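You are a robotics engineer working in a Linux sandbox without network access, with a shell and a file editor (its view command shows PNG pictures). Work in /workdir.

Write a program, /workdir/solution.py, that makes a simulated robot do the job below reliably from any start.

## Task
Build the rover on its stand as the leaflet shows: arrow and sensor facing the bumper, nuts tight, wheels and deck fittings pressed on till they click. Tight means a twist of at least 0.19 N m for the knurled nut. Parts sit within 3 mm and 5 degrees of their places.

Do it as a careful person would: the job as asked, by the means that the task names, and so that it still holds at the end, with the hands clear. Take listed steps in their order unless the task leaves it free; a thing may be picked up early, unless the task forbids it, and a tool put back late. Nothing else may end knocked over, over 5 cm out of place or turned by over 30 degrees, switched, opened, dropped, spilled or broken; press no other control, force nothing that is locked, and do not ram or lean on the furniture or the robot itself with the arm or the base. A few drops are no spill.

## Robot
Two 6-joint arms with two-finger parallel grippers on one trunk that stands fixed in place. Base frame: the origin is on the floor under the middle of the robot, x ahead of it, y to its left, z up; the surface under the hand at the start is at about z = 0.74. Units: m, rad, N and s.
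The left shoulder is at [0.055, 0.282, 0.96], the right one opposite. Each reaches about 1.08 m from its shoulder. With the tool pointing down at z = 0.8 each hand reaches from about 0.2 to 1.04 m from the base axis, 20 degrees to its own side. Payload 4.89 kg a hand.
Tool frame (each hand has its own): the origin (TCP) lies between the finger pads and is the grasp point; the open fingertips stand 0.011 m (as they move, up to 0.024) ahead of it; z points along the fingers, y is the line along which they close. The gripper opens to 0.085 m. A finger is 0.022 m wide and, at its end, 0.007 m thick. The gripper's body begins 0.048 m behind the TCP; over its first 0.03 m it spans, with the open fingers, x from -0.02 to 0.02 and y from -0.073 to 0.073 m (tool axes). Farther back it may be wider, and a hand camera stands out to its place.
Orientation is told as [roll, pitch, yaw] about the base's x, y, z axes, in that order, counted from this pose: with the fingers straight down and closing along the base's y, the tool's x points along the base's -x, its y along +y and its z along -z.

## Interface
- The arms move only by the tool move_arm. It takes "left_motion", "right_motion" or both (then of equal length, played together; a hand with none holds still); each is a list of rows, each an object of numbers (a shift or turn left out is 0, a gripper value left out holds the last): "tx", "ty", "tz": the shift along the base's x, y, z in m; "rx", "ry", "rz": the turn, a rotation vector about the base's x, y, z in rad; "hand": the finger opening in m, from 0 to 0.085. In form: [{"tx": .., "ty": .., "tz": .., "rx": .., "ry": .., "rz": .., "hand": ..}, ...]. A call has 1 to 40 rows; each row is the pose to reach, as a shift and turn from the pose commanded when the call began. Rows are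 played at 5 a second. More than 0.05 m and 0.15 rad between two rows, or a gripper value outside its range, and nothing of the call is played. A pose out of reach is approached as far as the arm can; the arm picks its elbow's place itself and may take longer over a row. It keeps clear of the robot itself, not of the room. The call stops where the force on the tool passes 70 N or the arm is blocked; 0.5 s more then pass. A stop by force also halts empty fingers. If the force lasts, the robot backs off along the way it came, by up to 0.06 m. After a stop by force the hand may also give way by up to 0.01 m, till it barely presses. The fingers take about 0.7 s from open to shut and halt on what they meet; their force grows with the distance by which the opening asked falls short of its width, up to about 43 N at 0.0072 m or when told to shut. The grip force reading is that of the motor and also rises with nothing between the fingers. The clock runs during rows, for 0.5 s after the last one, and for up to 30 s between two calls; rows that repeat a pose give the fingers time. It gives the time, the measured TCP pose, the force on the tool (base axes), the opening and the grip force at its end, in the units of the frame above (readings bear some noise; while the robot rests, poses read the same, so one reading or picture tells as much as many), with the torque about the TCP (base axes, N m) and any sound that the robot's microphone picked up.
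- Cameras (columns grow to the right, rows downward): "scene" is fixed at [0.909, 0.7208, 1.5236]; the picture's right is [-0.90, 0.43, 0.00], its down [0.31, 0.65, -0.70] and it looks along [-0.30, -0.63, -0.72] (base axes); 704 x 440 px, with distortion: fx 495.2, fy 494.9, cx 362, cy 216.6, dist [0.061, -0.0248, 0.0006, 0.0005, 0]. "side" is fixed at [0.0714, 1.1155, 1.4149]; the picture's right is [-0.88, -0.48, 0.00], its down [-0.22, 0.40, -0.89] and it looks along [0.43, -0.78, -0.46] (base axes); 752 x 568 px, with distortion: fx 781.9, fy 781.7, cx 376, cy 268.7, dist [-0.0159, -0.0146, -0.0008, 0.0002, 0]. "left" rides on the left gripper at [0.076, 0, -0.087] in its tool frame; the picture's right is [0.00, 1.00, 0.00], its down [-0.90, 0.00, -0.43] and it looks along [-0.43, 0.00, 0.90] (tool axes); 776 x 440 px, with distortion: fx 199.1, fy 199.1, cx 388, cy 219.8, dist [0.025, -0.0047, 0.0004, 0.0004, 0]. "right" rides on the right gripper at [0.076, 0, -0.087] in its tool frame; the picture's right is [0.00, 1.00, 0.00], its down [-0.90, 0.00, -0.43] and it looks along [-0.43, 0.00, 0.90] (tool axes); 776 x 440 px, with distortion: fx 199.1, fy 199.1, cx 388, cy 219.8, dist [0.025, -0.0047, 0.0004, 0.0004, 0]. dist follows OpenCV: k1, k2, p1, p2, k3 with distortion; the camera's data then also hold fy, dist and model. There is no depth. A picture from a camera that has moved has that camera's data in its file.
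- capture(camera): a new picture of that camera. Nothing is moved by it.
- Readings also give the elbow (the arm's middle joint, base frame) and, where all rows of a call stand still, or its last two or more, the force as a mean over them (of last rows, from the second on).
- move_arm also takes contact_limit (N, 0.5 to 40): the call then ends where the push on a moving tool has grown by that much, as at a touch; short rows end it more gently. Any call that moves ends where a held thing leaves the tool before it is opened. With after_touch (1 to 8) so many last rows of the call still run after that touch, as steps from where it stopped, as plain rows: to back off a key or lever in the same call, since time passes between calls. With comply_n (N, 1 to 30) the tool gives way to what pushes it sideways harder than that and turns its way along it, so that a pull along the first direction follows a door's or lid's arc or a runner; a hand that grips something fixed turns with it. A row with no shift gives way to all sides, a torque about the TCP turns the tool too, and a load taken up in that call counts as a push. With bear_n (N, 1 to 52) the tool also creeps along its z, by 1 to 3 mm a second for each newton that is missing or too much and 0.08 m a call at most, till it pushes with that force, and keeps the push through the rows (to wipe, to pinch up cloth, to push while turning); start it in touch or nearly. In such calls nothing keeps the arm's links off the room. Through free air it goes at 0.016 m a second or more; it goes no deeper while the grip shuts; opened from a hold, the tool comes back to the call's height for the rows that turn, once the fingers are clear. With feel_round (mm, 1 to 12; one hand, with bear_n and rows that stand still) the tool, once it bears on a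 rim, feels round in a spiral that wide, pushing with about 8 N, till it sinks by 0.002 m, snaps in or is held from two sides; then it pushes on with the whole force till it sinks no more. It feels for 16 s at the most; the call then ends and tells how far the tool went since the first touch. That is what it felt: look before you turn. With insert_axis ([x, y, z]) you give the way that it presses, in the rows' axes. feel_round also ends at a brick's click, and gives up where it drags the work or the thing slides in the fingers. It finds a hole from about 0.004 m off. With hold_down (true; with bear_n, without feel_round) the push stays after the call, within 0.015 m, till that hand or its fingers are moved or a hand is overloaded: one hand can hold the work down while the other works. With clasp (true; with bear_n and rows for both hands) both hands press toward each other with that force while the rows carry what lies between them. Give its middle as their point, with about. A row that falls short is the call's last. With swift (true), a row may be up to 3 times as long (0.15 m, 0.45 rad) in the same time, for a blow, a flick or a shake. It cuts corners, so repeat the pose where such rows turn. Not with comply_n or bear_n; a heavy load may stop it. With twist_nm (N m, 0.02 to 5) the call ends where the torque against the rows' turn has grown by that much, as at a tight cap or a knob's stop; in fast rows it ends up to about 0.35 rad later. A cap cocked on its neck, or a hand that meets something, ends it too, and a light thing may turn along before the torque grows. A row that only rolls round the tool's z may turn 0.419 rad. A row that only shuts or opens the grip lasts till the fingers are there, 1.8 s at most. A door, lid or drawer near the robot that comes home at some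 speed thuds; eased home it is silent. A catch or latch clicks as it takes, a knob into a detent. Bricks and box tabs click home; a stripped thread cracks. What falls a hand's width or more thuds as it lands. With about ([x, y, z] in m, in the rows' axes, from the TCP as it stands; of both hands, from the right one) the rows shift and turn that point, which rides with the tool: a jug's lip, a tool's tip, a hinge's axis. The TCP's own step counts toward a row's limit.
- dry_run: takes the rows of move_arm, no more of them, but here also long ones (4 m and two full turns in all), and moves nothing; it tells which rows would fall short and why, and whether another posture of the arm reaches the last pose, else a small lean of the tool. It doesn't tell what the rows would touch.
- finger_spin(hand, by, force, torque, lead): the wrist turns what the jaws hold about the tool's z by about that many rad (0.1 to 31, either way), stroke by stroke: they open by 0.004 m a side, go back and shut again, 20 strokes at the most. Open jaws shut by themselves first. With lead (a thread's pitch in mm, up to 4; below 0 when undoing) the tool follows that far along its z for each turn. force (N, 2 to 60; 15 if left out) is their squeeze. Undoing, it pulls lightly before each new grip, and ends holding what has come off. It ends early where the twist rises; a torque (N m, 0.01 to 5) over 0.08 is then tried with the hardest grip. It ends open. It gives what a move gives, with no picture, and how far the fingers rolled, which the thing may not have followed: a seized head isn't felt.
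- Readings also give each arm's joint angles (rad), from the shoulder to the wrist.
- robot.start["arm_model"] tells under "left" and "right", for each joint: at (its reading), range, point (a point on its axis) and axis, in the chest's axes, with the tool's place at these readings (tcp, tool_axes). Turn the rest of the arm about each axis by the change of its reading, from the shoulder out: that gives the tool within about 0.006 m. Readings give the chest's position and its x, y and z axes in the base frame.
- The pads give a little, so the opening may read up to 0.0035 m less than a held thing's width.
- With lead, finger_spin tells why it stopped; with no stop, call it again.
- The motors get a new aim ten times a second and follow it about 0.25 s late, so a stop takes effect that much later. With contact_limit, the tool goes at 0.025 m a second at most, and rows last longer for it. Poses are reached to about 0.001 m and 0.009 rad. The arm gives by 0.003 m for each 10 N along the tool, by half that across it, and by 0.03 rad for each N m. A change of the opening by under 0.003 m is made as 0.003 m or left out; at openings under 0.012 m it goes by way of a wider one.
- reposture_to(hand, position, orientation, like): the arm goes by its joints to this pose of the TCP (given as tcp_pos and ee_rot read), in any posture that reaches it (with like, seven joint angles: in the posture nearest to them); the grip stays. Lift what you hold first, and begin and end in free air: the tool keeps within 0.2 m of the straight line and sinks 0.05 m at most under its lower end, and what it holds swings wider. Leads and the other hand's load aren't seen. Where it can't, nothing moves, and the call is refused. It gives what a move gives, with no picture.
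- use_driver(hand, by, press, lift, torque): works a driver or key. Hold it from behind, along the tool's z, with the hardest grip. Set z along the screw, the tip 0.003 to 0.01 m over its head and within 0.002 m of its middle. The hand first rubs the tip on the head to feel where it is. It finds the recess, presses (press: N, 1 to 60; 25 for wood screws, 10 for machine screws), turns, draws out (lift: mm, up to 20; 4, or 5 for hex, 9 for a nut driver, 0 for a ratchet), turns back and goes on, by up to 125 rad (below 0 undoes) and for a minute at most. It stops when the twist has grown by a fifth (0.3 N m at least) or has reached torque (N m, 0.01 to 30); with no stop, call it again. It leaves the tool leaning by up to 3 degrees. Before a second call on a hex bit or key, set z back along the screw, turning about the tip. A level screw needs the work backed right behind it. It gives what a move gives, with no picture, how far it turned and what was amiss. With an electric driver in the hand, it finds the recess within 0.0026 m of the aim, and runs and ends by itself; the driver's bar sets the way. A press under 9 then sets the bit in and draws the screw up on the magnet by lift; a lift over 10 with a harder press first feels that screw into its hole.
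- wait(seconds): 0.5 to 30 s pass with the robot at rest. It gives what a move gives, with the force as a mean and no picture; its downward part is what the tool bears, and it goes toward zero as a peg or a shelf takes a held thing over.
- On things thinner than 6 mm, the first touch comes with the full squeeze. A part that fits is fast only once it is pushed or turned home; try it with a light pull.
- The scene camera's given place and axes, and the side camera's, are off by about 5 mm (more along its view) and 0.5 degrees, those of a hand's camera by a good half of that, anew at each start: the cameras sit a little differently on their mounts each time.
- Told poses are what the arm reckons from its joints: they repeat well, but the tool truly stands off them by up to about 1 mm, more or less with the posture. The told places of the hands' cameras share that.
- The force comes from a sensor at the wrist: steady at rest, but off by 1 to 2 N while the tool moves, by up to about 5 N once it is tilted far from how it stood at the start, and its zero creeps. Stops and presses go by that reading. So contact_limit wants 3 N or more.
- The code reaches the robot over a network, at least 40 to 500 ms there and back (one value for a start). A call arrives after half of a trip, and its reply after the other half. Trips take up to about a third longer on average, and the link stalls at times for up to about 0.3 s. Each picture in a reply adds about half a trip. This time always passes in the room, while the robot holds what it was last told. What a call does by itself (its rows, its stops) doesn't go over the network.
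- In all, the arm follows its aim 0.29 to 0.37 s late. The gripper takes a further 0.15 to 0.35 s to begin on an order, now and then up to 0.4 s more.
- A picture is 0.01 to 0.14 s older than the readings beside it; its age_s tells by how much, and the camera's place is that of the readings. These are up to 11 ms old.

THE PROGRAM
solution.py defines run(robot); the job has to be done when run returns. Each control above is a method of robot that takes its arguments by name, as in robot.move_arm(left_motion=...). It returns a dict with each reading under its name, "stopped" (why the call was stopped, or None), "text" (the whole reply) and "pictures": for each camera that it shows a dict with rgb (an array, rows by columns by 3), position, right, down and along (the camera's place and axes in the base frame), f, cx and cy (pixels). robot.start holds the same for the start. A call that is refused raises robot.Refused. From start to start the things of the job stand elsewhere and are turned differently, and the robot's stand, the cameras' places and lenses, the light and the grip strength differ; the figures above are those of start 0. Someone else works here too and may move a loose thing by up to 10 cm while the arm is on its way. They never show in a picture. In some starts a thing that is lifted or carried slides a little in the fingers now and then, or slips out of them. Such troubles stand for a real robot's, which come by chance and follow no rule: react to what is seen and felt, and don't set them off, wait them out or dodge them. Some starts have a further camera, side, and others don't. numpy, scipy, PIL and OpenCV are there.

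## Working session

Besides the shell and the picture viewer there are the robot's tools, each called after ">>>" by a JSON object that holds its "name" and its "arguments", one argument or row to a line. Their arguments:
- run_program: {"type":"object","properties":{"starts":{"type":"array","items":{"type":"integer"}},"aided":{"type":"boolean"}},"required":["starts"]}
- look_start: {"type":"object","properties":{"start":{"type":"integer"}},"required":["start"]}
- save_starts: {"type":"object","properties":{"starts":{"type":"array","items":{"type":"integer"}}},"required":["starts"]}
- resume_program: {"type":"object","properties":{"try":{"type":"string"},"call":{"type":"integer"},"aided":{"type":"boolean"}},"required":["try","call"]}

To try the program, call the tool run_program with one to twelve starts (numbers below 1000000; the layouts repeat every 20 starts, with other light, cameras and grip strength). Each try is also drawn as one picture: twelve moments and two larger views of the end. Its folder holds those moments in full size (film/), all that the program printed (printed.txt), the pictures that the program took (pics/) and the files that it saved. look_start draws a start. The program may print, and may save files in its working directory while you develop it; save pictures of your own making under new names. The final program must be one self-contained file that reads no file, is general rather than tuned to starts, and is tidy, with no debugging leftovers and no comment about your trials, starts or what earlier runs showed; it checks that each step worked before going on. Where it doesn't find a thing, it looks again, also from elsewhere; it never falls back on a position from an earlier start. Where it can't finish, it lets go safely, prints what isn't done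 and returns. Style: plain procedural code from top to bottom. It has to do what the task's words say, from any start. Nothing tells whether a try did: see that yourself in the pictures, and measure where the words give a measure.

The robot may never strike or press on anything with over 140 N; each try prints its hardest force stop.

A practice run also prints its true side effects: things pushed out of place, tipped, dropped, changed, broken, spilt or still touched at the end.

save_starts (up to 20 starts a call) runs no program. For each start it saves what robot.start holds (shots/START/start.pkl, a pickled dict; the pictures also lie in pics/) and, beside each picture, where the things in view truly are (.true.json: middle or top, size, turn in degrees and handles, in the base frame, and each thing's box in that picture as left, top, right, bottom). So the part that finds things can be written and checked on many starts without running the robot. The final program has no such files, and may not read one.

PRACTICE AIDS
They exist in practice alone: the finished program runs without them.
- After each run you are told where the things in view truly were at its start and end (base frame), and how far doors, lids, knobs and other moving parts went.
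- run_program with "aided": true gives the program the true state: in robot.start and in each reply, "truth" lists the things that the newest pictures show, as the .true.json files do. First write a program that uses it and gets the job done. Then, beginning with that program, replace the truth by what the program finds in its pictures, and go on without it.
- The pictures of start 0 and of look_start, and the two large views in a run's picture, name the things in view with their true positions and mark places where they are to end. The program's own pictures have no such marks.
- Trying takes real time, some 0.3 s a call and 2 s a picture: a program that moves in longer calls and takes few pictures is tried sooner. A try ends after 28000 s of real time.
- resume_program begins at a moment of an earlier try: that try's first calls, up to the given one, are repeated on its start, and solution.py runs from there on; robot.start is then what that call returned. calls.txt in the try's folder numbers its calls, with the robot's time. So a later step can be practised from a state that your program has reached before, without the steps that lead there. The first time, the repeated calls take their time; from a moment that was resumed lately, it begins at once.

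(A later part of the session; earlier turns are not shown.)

```bash
cd /workdir; for s in 0 12 4 14; do tail -1 runs/018_start$s/trace.txt | cut -c1-250; done; cut -c1-200 runs/018_start0/trace.txt | grep -v "^          " | grep -v "move_arm.*contact F" | head -60
```

```text
[742|1226]  cpu {'call': 6, 'travel': 9, 'take_view': 5, 'fit_edges': 62, 'refined': 38, 'best_fit': 71, 'find': 69, 'fit_camera': 14, 'survey': 43, 'look_round': 7, 'refit': 14, 'plan_move': 33, 'follow_rover': 11, 'line_up': 33, 'mount': 133, 'sear
[809|1501]  cpu {'call': 5, 'travel': 10, 'fit_edges': 62, 'refined': 25, 'best_fit': 31, 'find': 26, 'fit_camera': 18, 'survey': 49, 'look_round': 12, 'refit': 18, 'plan_move': 44, 'pick': 6, 'whole_rover': 6, 'follow_rover': 23, 'line_up': 38, 'mou
[828|1278]  cpu {'travel': 7, 'fit_edges': 48, 'refined': 25, 'best_fit': 28, 'find': 26, 'fit_camera': 16, 'survey': 48, 'look_round': 6, 'refit': 12, 'plan_move': 13, 'follow_rover': 7, 'line_up': 19, 'mount': 58} total 107 real 2099s
[868|1426]  cpu {'travel': 6, 'fit_edges': 54, 'refined': 27, 'best_fit': 32, 'find': 27, 'fit_camera': 16, 'survey': 48, 'look_round': 8, 'refit': 15, 'plan_move': 14, 'follow_rover': 10, 'line_up': 26, 'mount': 71} total 119 real 2188s
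[64|93] left mount [-2.7 -0.6 -3.8][-0.1 -0.3  0.1] shift [-0.6 -0.1  0.2]
[64|93] right mount [-0.3 -0.8 -2.3][-0.1 -0.1  0.1] shift [-0.  -0.7  1.2]
[64|93] survey chassis:1.04 leaflet:1.00 bin:0.64 walls:0.00 deck:1.37 motor:1.14 motor:1.11 motor:1.07 motor:1.03 wheel:1.20 wheel:1.10 wheel:1.07 wheel:1.06 left tray:0.00 right tray:0.00 antenna:1.
[64|93] == deck 0 real 182s
[70|132]  refit deck True 1.60 [779.1 319.  766.3][ 0.1 -0.  87.7] moved [0.2 0.  0. ]
[70|132]  plan left deck seat least 0.8 cost 0.13 w 56 pick spin 88 lean 0 room [6.5] place spin -0 lean 0 room [12.] grip [-0.   0.   6.9] 7.3s
[75|150]  approach left short -0.2 off [-0.1 -0.3 -0.2][-0.2 -0.   0.2] F [ 0.1  0.7 -0.4]
[78|155]  pick True w 0.056
[85|170]  rover True 0.66 [ 0.5 -0.   0.7][-0.   0.   0.1] helper [-0.1  0.5 -0.4]
[85|170]  line_up True grip change [-0.6  0.4 -0.2][ 0.5 -0.3 -0. ] [1.11, 1.11] w 0.056
[88|178]  approach left short 6.1 off [ 0.4 -0.3  6.1][0.1 0.5 0.2] F [ 0.1 -0.2  0. ]
[95|185]  press/ease 0.004076805662986483 
[103|201]  rover True 0.65 [ 0.2 -0.3 -0.1][ 0.  -0.   0.1] helper [-0.2  0.3 -0.7]
[103|201]  line_up True grip change [-0.  0. -0.][ 0.   0.2 -0. ] [1.1, 1.1] w 0.056
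[106|208]  approach left short 1.4 off [0.1 0.1 1.4][ 0.3 -0.2  0.2] F [0.3 0.2 0. ]
[114|217]  refit deck True 1.51 [650.7  90.1 800.8][-0.1  0.   0.2] moved [-0.2 -0.2 -0.2]
[114|217]  seated deck True [-0.2 -0.1  0.1][-0.1 -0.1  0.2]
[114|217] == board 0 real 347s
[121|230]  quick wheel False 0.58 [ 705.8 -189.4  777.2][-178.4   55.3    1.5] moved [0. 0. 0.]
[121|230]  refit board True 1.14 [787.8 -84.8 759.3][-0.6 -0.2 -0.3] moved [ 0.8 -0.2 -0.6]
[121|230]  plan right board seat least 0.8 cost 0.56 w 49 pick spin -0 lean 1 room [5.6] place spin 0 lean 0 room [4.4] grip [ 0.   0.  24.1] 2.8s
[126|243]  approach right short 0.5 off [ 0.6 -0.1  0.5][-0.  -0.1  0.2] F [-0.3 -0.2  0.4]
[129|247]  pick True w 0.0501
[134|258]  travel failed left [787.8 -27.7 767.5][-180.    60.2   90. ] at [787.6 -27.5 770.6][179.9  58.7  90.1]
[147|290]  rover True 0.78 [-0.3  0.3  0. ][ 0.  0. -0.] helper [ 0.3 -0.2 -0.5]
[147|290]  line_up True grip change [0.3 0.1 0.8][-0.3  1.   0.2] [1.0, 1.01] w 0.0501
[150|297]  approach right short 8.3 off [0.4 0.  8.3][ 0.1 -0.1 -0. ] F [-0.2 -0.2  1.5]
[157|305]  press/ease 0.003441852582954419 
[163|315]  rover True 0.78 [-0.1 -0.1  0.1][ 0.1 -0.  -0.1] helper [ 0.2 -0.4 -0.2]
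[163|315]  line_up True grip change [ 0.1  0.1 -0.1][-0.1  0.1  0.1] [0.98, 0.99] w 0.0501
[166|322]  approach right short 8.5 off [-0.2  0.3  8.5][0.2 0.  0.1] F [-0.3  0.1  1.1]
[173|330]  press/ease 0.0033865146283027364 
[174|337]  move_arm right {'bear_n': 8, 'feel_round': 3, 'insert_axis': [-0.00027257308003247557, 0.00021592299943611824, -0.9999999395405854]} | the right tool went since the first touch: [-0.0021, 0
[181|345]  move_arm right {} | heard: snap F [0.5, -1.4, 10.9] w 0.0501
[183|347]  press/ease True 
[191|358]  rover True 0.79 [-1.2  0.4 -0.2][-0.3 -0.1  0.3]  
[191|358]  refit board True 1.11 [650.1  90.6 802.4][-0.5 -0.7  0.2] moved [-0.3 -0.1  1.3]
[191|358]  seated board True [-1.1  0.   1.8][-0.2 -0.7 -0.1]
[191|358] == sensor 0 real 601s
[197|368]  refit sensor True 1.17 [ 694.8 -337.8  756.9][  2.8 -82.1 -75. ] moved [-0.1  0.   0.4]
[197|368]  plan right sensor REST least 0.8 cost 1.20 w 45 pick spin -72 lean 8 room [5.1] place spin 45 lean 0 room [6.8] grip [-56.1   0.   11.3] 18.8s
[202|400]  approach right short 0.5 off [ 0.1 -0.5  0.4][-0.2 -0.3  0.1] F [-0.1 -0.7  0.4]
[205|404]  pick True w 0.046
[210|416]  approach right short 5.3 off [ 0.6 -0.4  5.3][0.2 0.1 0. ] F [0. 0. 1.]
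[212|419] == sensor 1 real 699s
[218|425]  refit sensor True 1.16 [486.9  43.2 748.1][ -3.6 -82.4  48.4] moved [ 1.7  2.4 -6.9]
[218|425]  plan right sensor seat least 0.8 cost 1.00 w 45 pick spin -134 lean 52 room [4.9] place spin -180 lean 30 room [12.] grip [23.1  0.  60. ] 0.5s
[224|439]  approach right short 0.2 off [0.1 0.1 0.4][-0.1 -0.2  0.1] F [ 1.6 -2.9  2.2]
[227|444]  pick True w 0.046
[236|465]  rover True 0.74 [ 0.2 -0.3  0.3][-0.1 -0.  -0. ] helper [ 0.1  0.2 -0.4]
[236|465]  line_up True grip change [-0.3  0.4  0.1][0.  0.2 0.1] [1.06, 1.05] w 0.046
[239|473]  approach right short 3.5 off [0.1 0.2 3.5][ 0.  -0.  -0.2] F [ 0.1 -1.9  0.8]
[247|482]  move_arm right {} | heard: snap F [-1.1, -3.9, 17.8] w 0.046
[249|484]  press/ease True 
[258|502]  refit sensor True 1.03 [609.1  90.3 800.9][-0.3  0.   0.5] moved [-0.1  0.2 -0.4]
[258|502]  seated sensor True [-0.1 -0.   0.5][ 0.  -0.   0.2]
[258|502] == antenna 0 real 827s
[264|513]  refit antenna True 1.13 [ 787.9 -239.8  758.9][  0.   -0.1 111.2] moved [-0.1 -0.1 -0.2]
[264|513]  plan right antenna seat least 0.8 cost 0.26 w 13 pick spin 9 lean 0 room [10.8] place spin 7 lean 0 room [9.6] grip [-0. -0. 34.] 1.7s
[269|524]  approach right short 0.0 off [ 0.4 -0.1  0. ][-0.   0.1  0.2] F [-0.2 -0.1  0.4]
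```

```bash
cd /workdir; ls; wc -l src/*; cat tools/build.sh; ls runs | tail -20
```

```text
__pycache__
dev
pics
runs
shots
solution.py
src
start0
tmp
tools
   82 src/a_head.py
  226 src/b_shapes.py
  143 src/c_arm.py
   76 src/d_pictures.py
  128 src/e_fit.py
  208 src/f_find.py
  159 src/g_room.py
  191 src/h_survey.py
  166 src/i_grasp.py
  182 src/j_handle.py
  161 src/z_run.py
 1722 total
#!/bin/bash
# build.sh: traced build; build.sh final: plain; build.sh STATE.pkl [EXTRA.py]: traced build that resumes from a checkpoint
cd /workdir
if [ "$1" = final ]; then cat src/[a-z]_*.py > solution.py
else cat src/[a-z]_*.py dev/debug.py > solution.py; [ -n "$1" -a "$1" != - ] && echo "RESUME = '$(realpath $1)'" >> solution.py; [ -n "$2" ] && cat $2 >> solution.py; fi
python3 -m py_compile solution.py; wc -l solution.py
011_start12
011_start13
011_start14
011_start17
012_start1
012_start15
012_start4
012_start8
012_start9
014_start0
014_start12
014_start4
014_start6
015_start6
016_start6
017_start6
018_start0
018_start12
018_start14
018_start4
```

```bash
cd /workdir; cat src/a_head.py src/b_shapes.py src/c_arm.py
```

```text
from itertools import product

import cv2
import numpy as np
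from scipy.linalg import block_diag
from scipy.ndimage import gaussian_filter, maximum_filter
from scipy.spatial.transform import Rotation

MM = 0.001
X, Y, Z = np.eye(3)
TABLE = 0.74
WOOD = np.array([185, 152, 108])

# The materials' colours in hundredths: how often each brightness of SHADES comes up, the redness and the
# yellowness at that brightness, and the spread of these two. "floor" is the bench and the card trays.
SHADES = (3.0, 3.6, 4.1, 4.5, 4.9, 5.25, 5.6)
COLOURS = {
    "floor": [(1, 4, 10, 34, 41, 9, 1), (26, 31, 25, 23, 21, 13, 3), (17, 50, 42, 37, 35, 25, 6), (4, 7)],
    "black": [(35, 45, 16, 4, 0, 0, 0), (10, 7, 3, 6, 6, 5, 4), (9, 5, 0, 6, 7, 6, 4), (6, 8)],
    "grey": [(8, 12, 25, 33, 20, 2, 0), (8, 7, 7, 6, 4, 3, 2), (8, 7, 7, 5, 2, 1, 0), (6, 10)],
    "white": [(0, 0, 7, 22, 20, 38, 13), (10, 10, 16, 17, 9, 5, 0), (14, 22, 28, 29, 13, 7, -2), (4, 6)],
    "steel": [(0, 3, 8, 19, 38, 22, 10), (8, 10, 12, 15, 9, 4, 1), (12, 20, 25, 26, 13, 5, 1), (5, 7)],
    "red": [(3, 17, 44, 30, 5, 1, 0), (91, 136, 124, 100, 56, 30, 10), (-3, 14, 17, 9, 4, 2, 1), (16, 6)],
    "yellow": [(1, 8, 13, 19, 48, 10, 1), (45, 41, 30, 26, 16, 11, 2), (21, 92, 136, 134, 114, 55, 10), (4, 20)],
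    "brass": [(0, 10, 45, 25, 8, 9, 3), (68, 55, 41, 35, 21, 11, 0), (33, 88, 121, 105, 83, 69, 2), (5, 17)],
    "orange": [(0, 4, 24, 52, 15, 4, 1), (79, 81, 76, 61, 44, 29, 5), (57, 75, 122, 140, 72, 32, 10), (6, 20)],
    "green": [(2, 13, 50, 27, 5, 2, 1), (-50, -79, -64, -25, -12, 0, 1), (40, 70, 63, 52, 32, 15, 10), (25, 12)],
    "teal": [(3, 15, 39, 37, 6, 0, 0), (-35, -88, -115, -106, -46, -20, -5), (21, 12, 5, 3, 6, 4, 3), (20, 5)],
    "blue": [(5, 10, 11, 36, 25, 10, 3), (-10, -23, -37, -60, -35, -7, -2), (-25, -48, -62, -71, -49, -20, -5), (13, 11)],
}
FLOOR = 0


# ---------------------------------------------------------------- poses (4 x 4 matrices)

def pose(at=(0, 0, 0), turn=(0, 0, 0)):
    """Pose from a place and either a rotation vector or a rotation matrix."""
    out = np.eye(4)
    out[:3, :3] = turn if np.ndim(turn) == 2 else Rotation.from_rotvec(turn).as_matrix()
    out[:3, 3] = at
    return out


def inverse(frame):
    return pose(-frame[:3, :3].T @ frame[:3, 3], frame[:3, :3].T)


def apply(frame, points):
    return np.asarray(points) @ frame[:3, :3].T + frame[:3, 3]


def shifted(frame, by):
    return pose(frame[:3, 3] + by, frame[:3, :3])


def nudged(frame, step):
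    """The frame shifted by step[:3] and turned about its own origin by step[3:], in base axes."""
    return pose(frame[:3, 3] + step[:3], (Rotation.from_rotvec(step[3:]) * Rotation.from_matrix(frame[:3, :3])).as_matrix())


def turn_about(point, turn):
    """The pose that turns things about a point by a rotation vector."""
    return pose(point, turn) @ pose(-np.asarray(point))


def step_between(start, end):
    turn = Rotation.from_matrix(end[:3, :3] @ start[:3, :3].T).as_rotvec()
    return np.r_[end[:3, 3] - start[:3, 3], turn]


def length(vector):
    return float(np.linalg.norm(vector))


def unit(vectors):
    return vectors / np.maximum(np.linalg.norm(vectors, axis=-1, keepdims=True), 1e-12)


def angle(a, b):
    return float(np.arccos(np.clip(unit(a) @ unit(b), -1, 1)))


# ---------------------------------------------------------------- shapes (given in mm)

def solid(colour, low, high, is_round=False):
    """A convex solid between two rings of corners: its planes and its edges."""
    low, high = np.array(low, float) * MM, np.array(high, float) * MM
    n = len(low)
    this, following = np.arange(n), np.roll(np.arange(n), -1)
    middle = (low.mean(0) + high.mean(0)) / 2
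    cap = np.cross(low[1] - low[0], low[2] - low[1])
    normals = unit(np.vstack([np.cross(low[following] - low, high - low), cap, cap]))
    anchors = np.vstack([low, low[0], high[0]])
    normals *= np.sign(((anchors - middle) * normals).sum(1))[:, None]
    return {"colour": list(COLOURS).index(colour), "normals": normals, "offsets": (normals * anchors).sum(1),
            "corners": np.vstack([low, high]),
            "starts": np.vstack([low, high, low[following]]),
            "ends": np.vstack([low[following], high[following], high[following]]),
            "faces": np.c_[np.tile(this, 3), np.r_[np.full(n, n), np.full(n, n + 1), following]],
            "smooth": np.r_[np.zeros(2 * n, bool), np.full(n, is_round)]}


def prism(colour, outline, span, axis=2, is_round=False, taper=1.0):
    """An outline drawn out along one axis; the outline's coordinates are the two next axes."""
    outline = np.array(outline, float)
    centre = outline.mean(0)
    rings = [np.roll(np.c_[centre + (outline - centre) * scale, np.full(len(outline), level)], axis - 2, 1)
             for scale, level in zip((1.0, taper), span)]
    return solid(colour, *rings, is_round)


def box(colour, *spans):
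    """A box from three spans; a single number stands for a span of that much to either side."""
    x, y, z = [(-span, span) if np.isscalar(span) else span for span in spans]
    return prism(colour, [(x[0], y[0]), (x[1], y[0]), (x[1], y[1]), (x[0], y[1])], z)


def rod(colour, radius, span, at=(0, 0), axis=2, end_radius=None):
    turns = np.linspace(0, 2 * np.pi, 12 if radius < 5 else 20 if radius < 15 else 36, endpoint=False)
    outline = at + np.c_[np.cos(turns), np.sin(turns)] * radius / np.cos(turns[1] / 2) ** 0.5
    return prism(colour, outline, span, axis, True, (end_radius or radius) / radius)


def placed(part, frame):
    """A solid carried into another frame."""
    normals = part["normals"] @ frame[:3, :3].T
    return dict(part, normals=normals, offsets=part["offsets"] + normals @ frame[:3, 3],
                **{key: apply(frame, part[key]) for key in ("corners", "starts", "ends")})


def depths(shape, points):
    """How far each point lies outside each solid of the shape (below 0: inside)."""
    return np.maximum.reduceat(points @ shape["normals"].T - shape["offsets"], shape["first"], 1)


def skin_points(part, spacing):
    """Points spread over the faces of one solid, with their normals."""
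    points, normals = [], []
    for normal, offset in zip(part["normals"], part["offsets"]):
        corners = part["corners"][np.abs(part["corners"] @ normal - offset) < 1e-6]
        along = unit(corners[1] - corners[0])
        axes = np.array([along, np.cross(normal, along)])
        flat = corners @ axes.T
        lines = []
        for low, high in zip(flat.min(0), flat.max(0)):
            count = int((high - low) / spacing + 0.5) or 1
            lines.append(low + (high - low) * (np.arange(count) + 0.5) / count)
        grid = np.stack(np.meshgrid(*lines), -1).reshape(-1, 2) @ axes + normal * offset
        grid = grid[(grid @ part["normals"].T - part["offsets"]).max(1) < 1e-6]
        points.append(grid)
        normals.append(np.tile(normal, (len(grid), 1)))
    return np.vstack(points), np.vstack(normals)


def make_shape(solids, spacing=2.0):
    """Join solids into one shape with points on its edges and on its skin."""
    def joined(key):
        return np.concatenate([part[key] for part in solids])

    first = np.cumsum([0] + [len(part["offsets"]) for part in solids])[:-1]
    starts, runs = joined("starts"), joined("ends") - joined("starts")
    counts = np.maximum(1, np.round(np.linalg.norm(runs, axis=1) / (spacing * MM))).astype(int)
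    edge = np.repeat(np.arange(len(starts)), counts)
    share = np.concatenate([(np.arange(count) + 0.5) / count for count in counts])
    corners = joined("corners")
    centre = (corners.min(0) + corners.max(0)) / 2
    shape = {"solids": solids, "normals": joined("normals"), "offsets": joined("offsets"), "first": first,
             "colours": np.array([part["colour"] for part in solids]), "corners": corners, "centre": centre,
             "radius": np.linalg.norm(corners - centre, axis=1).max(), "spacing": spacing * MM,
             "edge points": starts[edge] + runs[edge] * share[:, None], "edge ways": unit(runs)[edge],
             "edge faces": np.vstack([part["faces"] + at for part, at in zip(solids, first)])[edge],
             "edge smooth": joined("smooth")[edge],
             "edge solid": np.repeat(np.arange(len(solids)), [len(part["starts"]) for part in solids])[edge]}
    skins = [skin_points(part, 1.5 * spacing * MM) for part in solids]
    points, normals = (np.vstack(column) for column in zip(*skins))
    colours = np.repeat(shape["colours"], [len(skin[0]) for skin in skins])
    outer = depths(shape, points + normals * 0.02 * MM).min(1) > 0
    shape.update({"skin": points[outer], "skin normals": normals[outer], "skin colours": colours[outer]})
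    return shape


def cast(shape, origins, ways):
    """Where rays first meet the shape (in lengths of their ways; inf for a miss), and on which solid."""
    slope = ways @ shape["normals"].T
    slope[np.abs(slope) < 1e-12] = 1e-12
    reach = (shape["offsets"] - origins @ shape["normals"].T) / slope
    enter = np.maximum.reduceat(np.where(slope < 0, reach, -np.inf), shape["first"], -1)
    leave = np.minimum.reduceat(np.where(slope > 0, reach, np.inf), shape["first"], -1)
    enter[(enter > leave) | (leave < 0)] = np.inf
    return enter.min(-1), enter.argmin(-1)


def chassis_solids():
    """Chassis on its stand. Origin: top middle of the plate; x points away from the bumper."""
    solids = [box("red", 88, 55.2, (-3, 0)), box("black", (-98.7, -88), 49, (4, 15.2)),
              box("red", (-88, -85.4), 45, (0, 12)), box("black", 88.6, 41.7, (-25, -3))]
    for end in (1, -1):
        axle, post = end * 53.5, (end * 78, 0)
        solids += [rod("steel", 6, (0, 27), post), rod("steel", 3, (27, 41.3), post),
                   rod("steel", 3, (41.3, 44.5), post, end_radius=2),
                   box("red", (axle - 16.5, axle + 16.5), 2.8, (0, 11)),
                   box("red", (end * 16.7, end * 19.3), 10, (0, 6)),
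                   box("red", 10, (end * 36, end * 38.6), (0, 6)),
                   box("black", 15.2, (end * 55.3, end * 61.2), (-25, 0))]
        for side in (1, -1):
            solids.append(box("red", (axle - 16.4, axle + 16.4), (side * 53.3, side * 55.8), (0, 7.8)))
            solids += [box("red", (axle + wall * 13.8, axle + wall * 16.4), (side * 29, side * 53.3), (0, 7.8))
                       for wall in (1, -1)]
    return solids


def deck_solids():
    """Origin: middle of the top face; the arrow points along -x."""
    face = (-0.5, 0.05)
    return [box("white", 88.1, 28.1, (-8, 0)), prism("red", [(-53.4, -10), (-53.4, 10), (-64.7, 0)], face),
            rod("black", 3.2, face, (78, 0)), rod("black", 3.2, face, (-78, 0)),
            rod("black", 2.9, face, (44, 17)), rod("black", 4.9, face, (44, -15)),
            box("black", (12.7, 17.3), 7.9, face), box("black", (-13.3, -8.7), 15.9, face),
            box("black", (-45, -35), 5, face)]


def bin_solids():
    """The bin beside the trays, with its cloth."""
    return [box("grey", 158, (side * 119, side * 124), (0, 85)) for side in (1, -1)] + [
        box("grey", (end * 153, end * 158), 124, (0, 85)) for end in (1, -1)] + [
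        box("grey", 153, 119, (0, 3)), rod("blue", 90, (3, 62), (-5, 10), end_radius=70)]


SHAPES = {
    "chassis": make_shape(chassis_solids(), 3),
    "deck": make_shape(deck_solids()),
    "bin": make_shape(bin_solids(), 8),
    # In the bin's frame: the walls beside and behind it, and room for the folds of its cloth.
    "walls": make_shape([box("floor", (-900, 300), (-250, -124), (0, 900)), box("blue", 110, 100, (0, 110)),
                         box("floor", (200, 300), (-250, 1200), (0, 900))], 200),
    "leaflet": make_shape([prism("white", [(0, 0), (257, 148.5), (256.5, 149.4), (0, 1)], (-210, 210), axis=1)], 10),
    # Trays: the origin lies between the outer faces of the two gearboxes; y points the shafts' way.
    "left tray": make_shape([box("floor", (-92.5, 167), (-70, 230), (-8.7, 0))], 6),
    "right tray": make_shape([box("floor", (-167, 92.5), (-70, 230), (-8.7, 0)),
                              box("floor", (-149.5, -101.5), (-55, 215.5), (0, 9))], 6),
    # Motor and wheel: y is the axle, pointing away from the rover.
    "motor": make_shape([box("yellow", 12.65, (-21.2, 0), 12.65), rod("steel", 12.6, (-43.6, -21.2), axis=1),
                         rod("black", 12.3, (-47.5, -43.6), axis=1), rod("brass", 4.1, (0, 7.6), axis=1),
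                         rod("steel", 2.3, (7.6, 17), axis=1), rod("steel", 2.3, (17, 20), axis=1, end_radius=1)]),
    "wheel": make_shape([rod("black", 27.85, (-8.3, 8.3), axis=1), rod("white", 18.8, (-8.8, 8.8), axis=1),
                         rod("blue", 8.9, (8.8, 10), axis=1), rod("black", 2.7, (-8.85, -8), axis=1)], 3),
    "battery": make_shape([box("blue", 15.4, 34.3, 11.9)], 3),
    "nut": make_shape([rod("brass", 12.4, (-1.9, 7.5)), rod("brass", 5.7, (-7.5, -1.9)),
                       rod("black", 3.3, (-7.55, 7.55))], 1.5),
    # Deck fittings: the origin comes to lie on the deck's top, z points up.
    "board": make_shape([box("black", 18.1, 24.1, (0, 10)), box("green", 18.1, 24.1, (10, 11.6)),
                         box("steel", (-5.8, 6.2), (11.5, 24.8), (11.6, 17.6)),
                         box("black", (-5.9, 6.5), (-9, 3.4), (11.6, 12.6)),
                         rod("steel", 2.8, (11.6, 16.5), (-9.7, -16.8)), rod("steel", 2.8, (11.6, 16.5), (-2.6, -16.8)),
                         box("black", (11, 15), 7.5, (-7.2, 0)), box("black", (-15, -11), 15.5, (-7.2, 0))]),
    "sensor": make_shape([box("teal", 7.75, 7.75, (0, 42.3)), box("teal", (-5.6, 8.4), 22.5, (42.3, 64.9)),
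                          box("teal", 4.7, 4.7, (-7.2, 0))]
                         + [rod(colour, radius, span, (side * 12, 53.6), axis=0) for side in (1, -1)
                            for colour, radius, span in (("steel", 8, (-13.9, -5.6)), ("black", 6.3, (-14, -13)))]),
    "antenna": make_shape([rod("black", 6.3, (0, 24)), rod("black", 3.8, (24, 78.5), end_radius=2.6),
                           rod("black", 2.7, (-7.2, 0))]),
    "beacon": make_shape([rod("black", 4.4, (-7.2, 0)), rod("black", 9.3, (0, 5.2)), rod("orange", 9.05, (5.2, 22.5)),
                          rod("orange", 9.05, (22.5, 25.7), end_radius=7),
                          rod("orange", 7, (25.7, 27.8), end_radius=3)], 1.5),
}

# The turns that leave a part looking the same: their axis and their number.
SYMMETRY = {"motor": (Y, 4), "battery": (Z, 2), "wheel": (Y, 360), "nut": (Z, 360), "antenna": (Z, 360), "beacon": (Z, 360)}


def twins(kind, at):
    """All the poses in which a part looks as it does in this one."""
    axis, count = SYMMETRY.get(kind, (Z, 1))
    return at @ np.array([pose(turn=axis * 2 * np.pi * number / count) for number in range(count)])


def nearest_twin(kind, at, like):
    options = twins(kind, at)
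    return options[np.argmax((options[:, :3, :3] * like[:3, :3]).sum((1, 2)))]


def fingertip(opening):
    """How far the fingertips stand ahead of the TCP; the fingers swing forward as they shut."""
    return np.sqrt(0.0575 ** 2 - (opening / 2 - 0.0055) ** 2) - 0.033


def gripper_shape(opening, whole=True):
    """The gripper in its tool frame; not whole: only what its own camera can see."""
    key = ("gripper", round(opening / MM), whole)
    if key not in SHAPES:
        half, tip = key[1] / 2, fingertip(opening) / MM
        knuckle = (63 + min(7, half * 0.3), -64 - half * 0.61)
        solids = [prism("black", [(-30, -48), (30, -48), (42, -80), (36, -97), (-36, -97), (-42, -80)], (-19, 19), 0)]
        for side in (1, -1):
            link = [(half + 2, tip - 38), (half + 13.5, tip - 38), (half + 32, tip - 47),
                    (knuckle[0], knuckle[1] + 4), (knuckle[0] - 4, knuckle[1] - 6), (8, -85)]
            link = cv2.convexHull(np.float32(link) * np.float32([side, 1]))[:, 0]
            solids += [box("black", 11, (side * half, side * (half + 7)), (tip - 38, tip)),
                       box("black", 11, (side * (half + 7), side * (half + 13.5)), (tip - 40, tip - 6.5)),
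                       prism("black", link, (-19, 19), 0)]
        solids.append(rod("black", 38, (-170, -97)))
        if whole:
            solids += [box("black", (62, 99), 22, (-118, -81)), box("black", (35, 70), 10, (-128, -100)),
                       box("black", (-56, -30), 22, (-123, -81)), rod("black", 42, (-240, -170))]
        SHAPES[key] = make_shape(solids, 4)
    return SHAPES[key]


# ---------------------------------------------------------------- moving the arms

HANDS = {"left": 1, "right": -1}
OTHER = {"left": "right", "right": "left"}
DOWN = np.diag([-1.0, 1.0, -1.0])
CAMERA_MOUNT = pose((0.0763, 0, -0.0868), unit(np.array([[0, 1, 0], [-0.9028, 0, -0.4301], [-0.4301, 0, 0.9028]])).T)
OPEN = 0.085


def upright(at, spin=0.0, lean=(0, 0, 0)):
    """A tool pose: fingers down, spun about the vertical, then leaned by a rotation vector."""
    return pose(at, (Rotation.from_rotvec(lean) * Rotation.from_rotvec(Z * spin)).as_matrix() @ DOWN)


def read_tool(job, hand):
    reply = job["reply"]
    turn = Rotation.from_euler("xyz", reply[hand + "_ee_rot"]).as_matrix() @ DOWN
    return pose(reply[hand + "_tcp_pos"], turn)


def read_force(job, hand):
    return np.array(job["reply"][hand + "_force"])


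def read_opening(job, hand):
    return job["reply"][hand + "_opening"]


def arm_frames(model, joints):
    """Points and axes of the joints, and the tool's pose, for these joint angles."""
    carried, points, axes = pose(model["chest"]), [], []
    for point, axis, change in zip(model["point"], model["axis"], joints - model["at"]):
        points.append(apply(carried, point))
        axes.append(carried[:3, :3] @ axis)
        turn = cv2.Rodrigues(axis * change)[0]
        carried = carried @ pose(point - turn @ point, turn)
    return np.array(points), np.array(axes), carried @ pose(model["tcp"], model["tool_axes"].T)


def solve_joints(model, goal, joints):
    """Joint angles near the given ones that bring the tool to the goal, or None."""
    for _ in range(12):
        points, axes, tool = arm_frames(model, joints)
        error = step_between(tool, goal)
        if length(error) < 1e-3:
            free = model["range"][:, 1] > model["range"][:, 0]
            room = np.minimum(joints - model["range"][:, 0], model["range"][:, 1] - joints)
            bent = joints[3] > 0.2 and abs(np.sin(joints[5])) > 0.3
            return joints if bent and room[free].min() > 0.04 else None
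        jacobian = np.c_[np.cross(axes, tool[:3, 3] - points), axes].T
        step = jacobian.T @ np.linalg.solve(jacobian @ jacobian.T + 1e-5 * np.eye(6), error)
        joints = joints + step * min(1.0, 0.6 / np.abs(step).max())
    return None


def spin_and_lean(model, tool):
    """Undo upright(); the spin is counted the way round that the wrist can follow."""
    lean = unit(np.cross(-Z, tool[:3, 2])) * angle(-Z, tool[:3, 2])
    level = Rotation.from_rotvec(-lean).as_matrix() @ tool[:3, :3] @ DOWN
    out = tool[:3, 3] - 0.24 * tool[:3, 2] - model["point"][0]
    bearing = np.arctan2(out[1], out[0]) + np.sign(model["point"][0, 1]) * 0.135 / length(out[:2])
    unrolled = np.cross((-np.sin(bearing), np.cos(bearing), 0), tool[:3, 2]) @ tool[:3, :3]
    guess = bearing + np.arctan2(unrolled[1], unrolled[0])
    return guess + (np.arctan2(level[1, 0], level[0, 0]) - guess + np.pi) % (2 * np.pi) - np.pi, lean


def way_between(model, start, goal, stride=0.045, turn_stride=0.13):
    """Evenly spaced tool poses along the straight way to the goal, the goal included."""
    ends = [np.hstack([tool[:3, 3], *spin_and_lean(model, tool)]) for tool in (start, goal)]
    change = ends[1] - ends[0]
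    count = int(max(length(change[:3]) / stride, (abs(change[3]) + length(change[4:])) / turn_stride)) + 1
    stages = [ends[0] + change * (i + 1) / count for i in range(count)]
    return [upright(stage[:3], stage[3], stage[4:]) for stage in stages]


def joints_at(job, hand, goal):
    """The arm's joint angles at a tool pose, or None if it is out of reach."""
    model = job[hand]["model"]
    joints = model["at"]
    for tool in way_between(model, arm_frames(model, joints)[2], goal, 0.4, 1.0):
        joints = solve_joints(model, tool, joints) if joints is not None else None
    return joints


def rows_for(aim, tools):
    return [dict(zip(("tx", "ty", "tz", "rx", "ry", "rz"), map(float, step_between(aim, tool)))) for tool in tools]


def call(job, control, **arguments):
    """Run one control of the robot, keep its readings and count the clicks it heard."""
    job["reply"] = {**job["reply"], **getattr(job["robot"], control)(**arguments)}
    for line in job["reply"]["text"].splitlines():
        if line.startswith("heard"):
            job["clicks"] += line.count("snap") + line.count("click")
    return job["reply"]


def correct_aim(job, hand):
    """Keep the record of the commanded pose true to where the unloaded tool stands."""
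    error = step_between(job[hand]["aim"], read_tool(job, hand))
    is_off = length(error[:3]) > 1.8 * MM or length(error[3:]) > 0.012
    job[hand]["aim"] = nudged(job[hand]["aim"], error * (1.0 if is_off else 0.25))
    return not is_off


def play(job, hand, tools, opening=None, **options):
    """Lead the tool through these poses. Returns False if it was stopped on the way."""
    arm = job[hand]
    while tools:
        rows = rows_for(arm["aim"], tools[:40])
        count = next((i for i, row in enumerate(rows) if length([row["rx"], row["ry"], row["rz"]]) > 2.4), len(rows))
        if opening is not None:
            rows[0]["hand"], opening = float(opening), None
        start, arm["aim"] = arm["aim"], tools[count - 1]
        if call(job, "move_arm", **{hand + "_motion": rows[:count]}, **options)["stopped"]:
            line, tool = unit(arm["aim"][:3, 3] - start[:3, 3]), read_tool(job, hand)
            on_line = shifted(start, line * ((tool[:3, 3] - start[:3, 3]) @ line))
            near = np.abs(step_between(on_line, tool)).max() < 0.01
            arm["aim"] = on_line if near else tool
            return False
        tools = tools[count:]
    return True


def move(job, hand, goal, opening=None, stride=0.045):
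    """Go straight to a pose in free air. Returns whether the tool is there."""
    for _ in range(3):
        if not play(job, hand, way_between(job[hand]["model"], job[hand]["aim"], goal, stride), opening):
            return False
        if correct_aim(job, hand):
            return True
    return False


def slide(job, hand, goal, stride, **options):
    """Go straight to a pose slowly, where the tool may touch something. Returns False if stopped."""
    return play(job, hand, way_between(job[hand]["model"], job[hand]["aim"], goal, stride), **options)


def set_fingers(job, hand, opening):
    call(job, "move_arm", **{hand + "_motion": [{"hand": float(min(opening, OPEN))}]})
```

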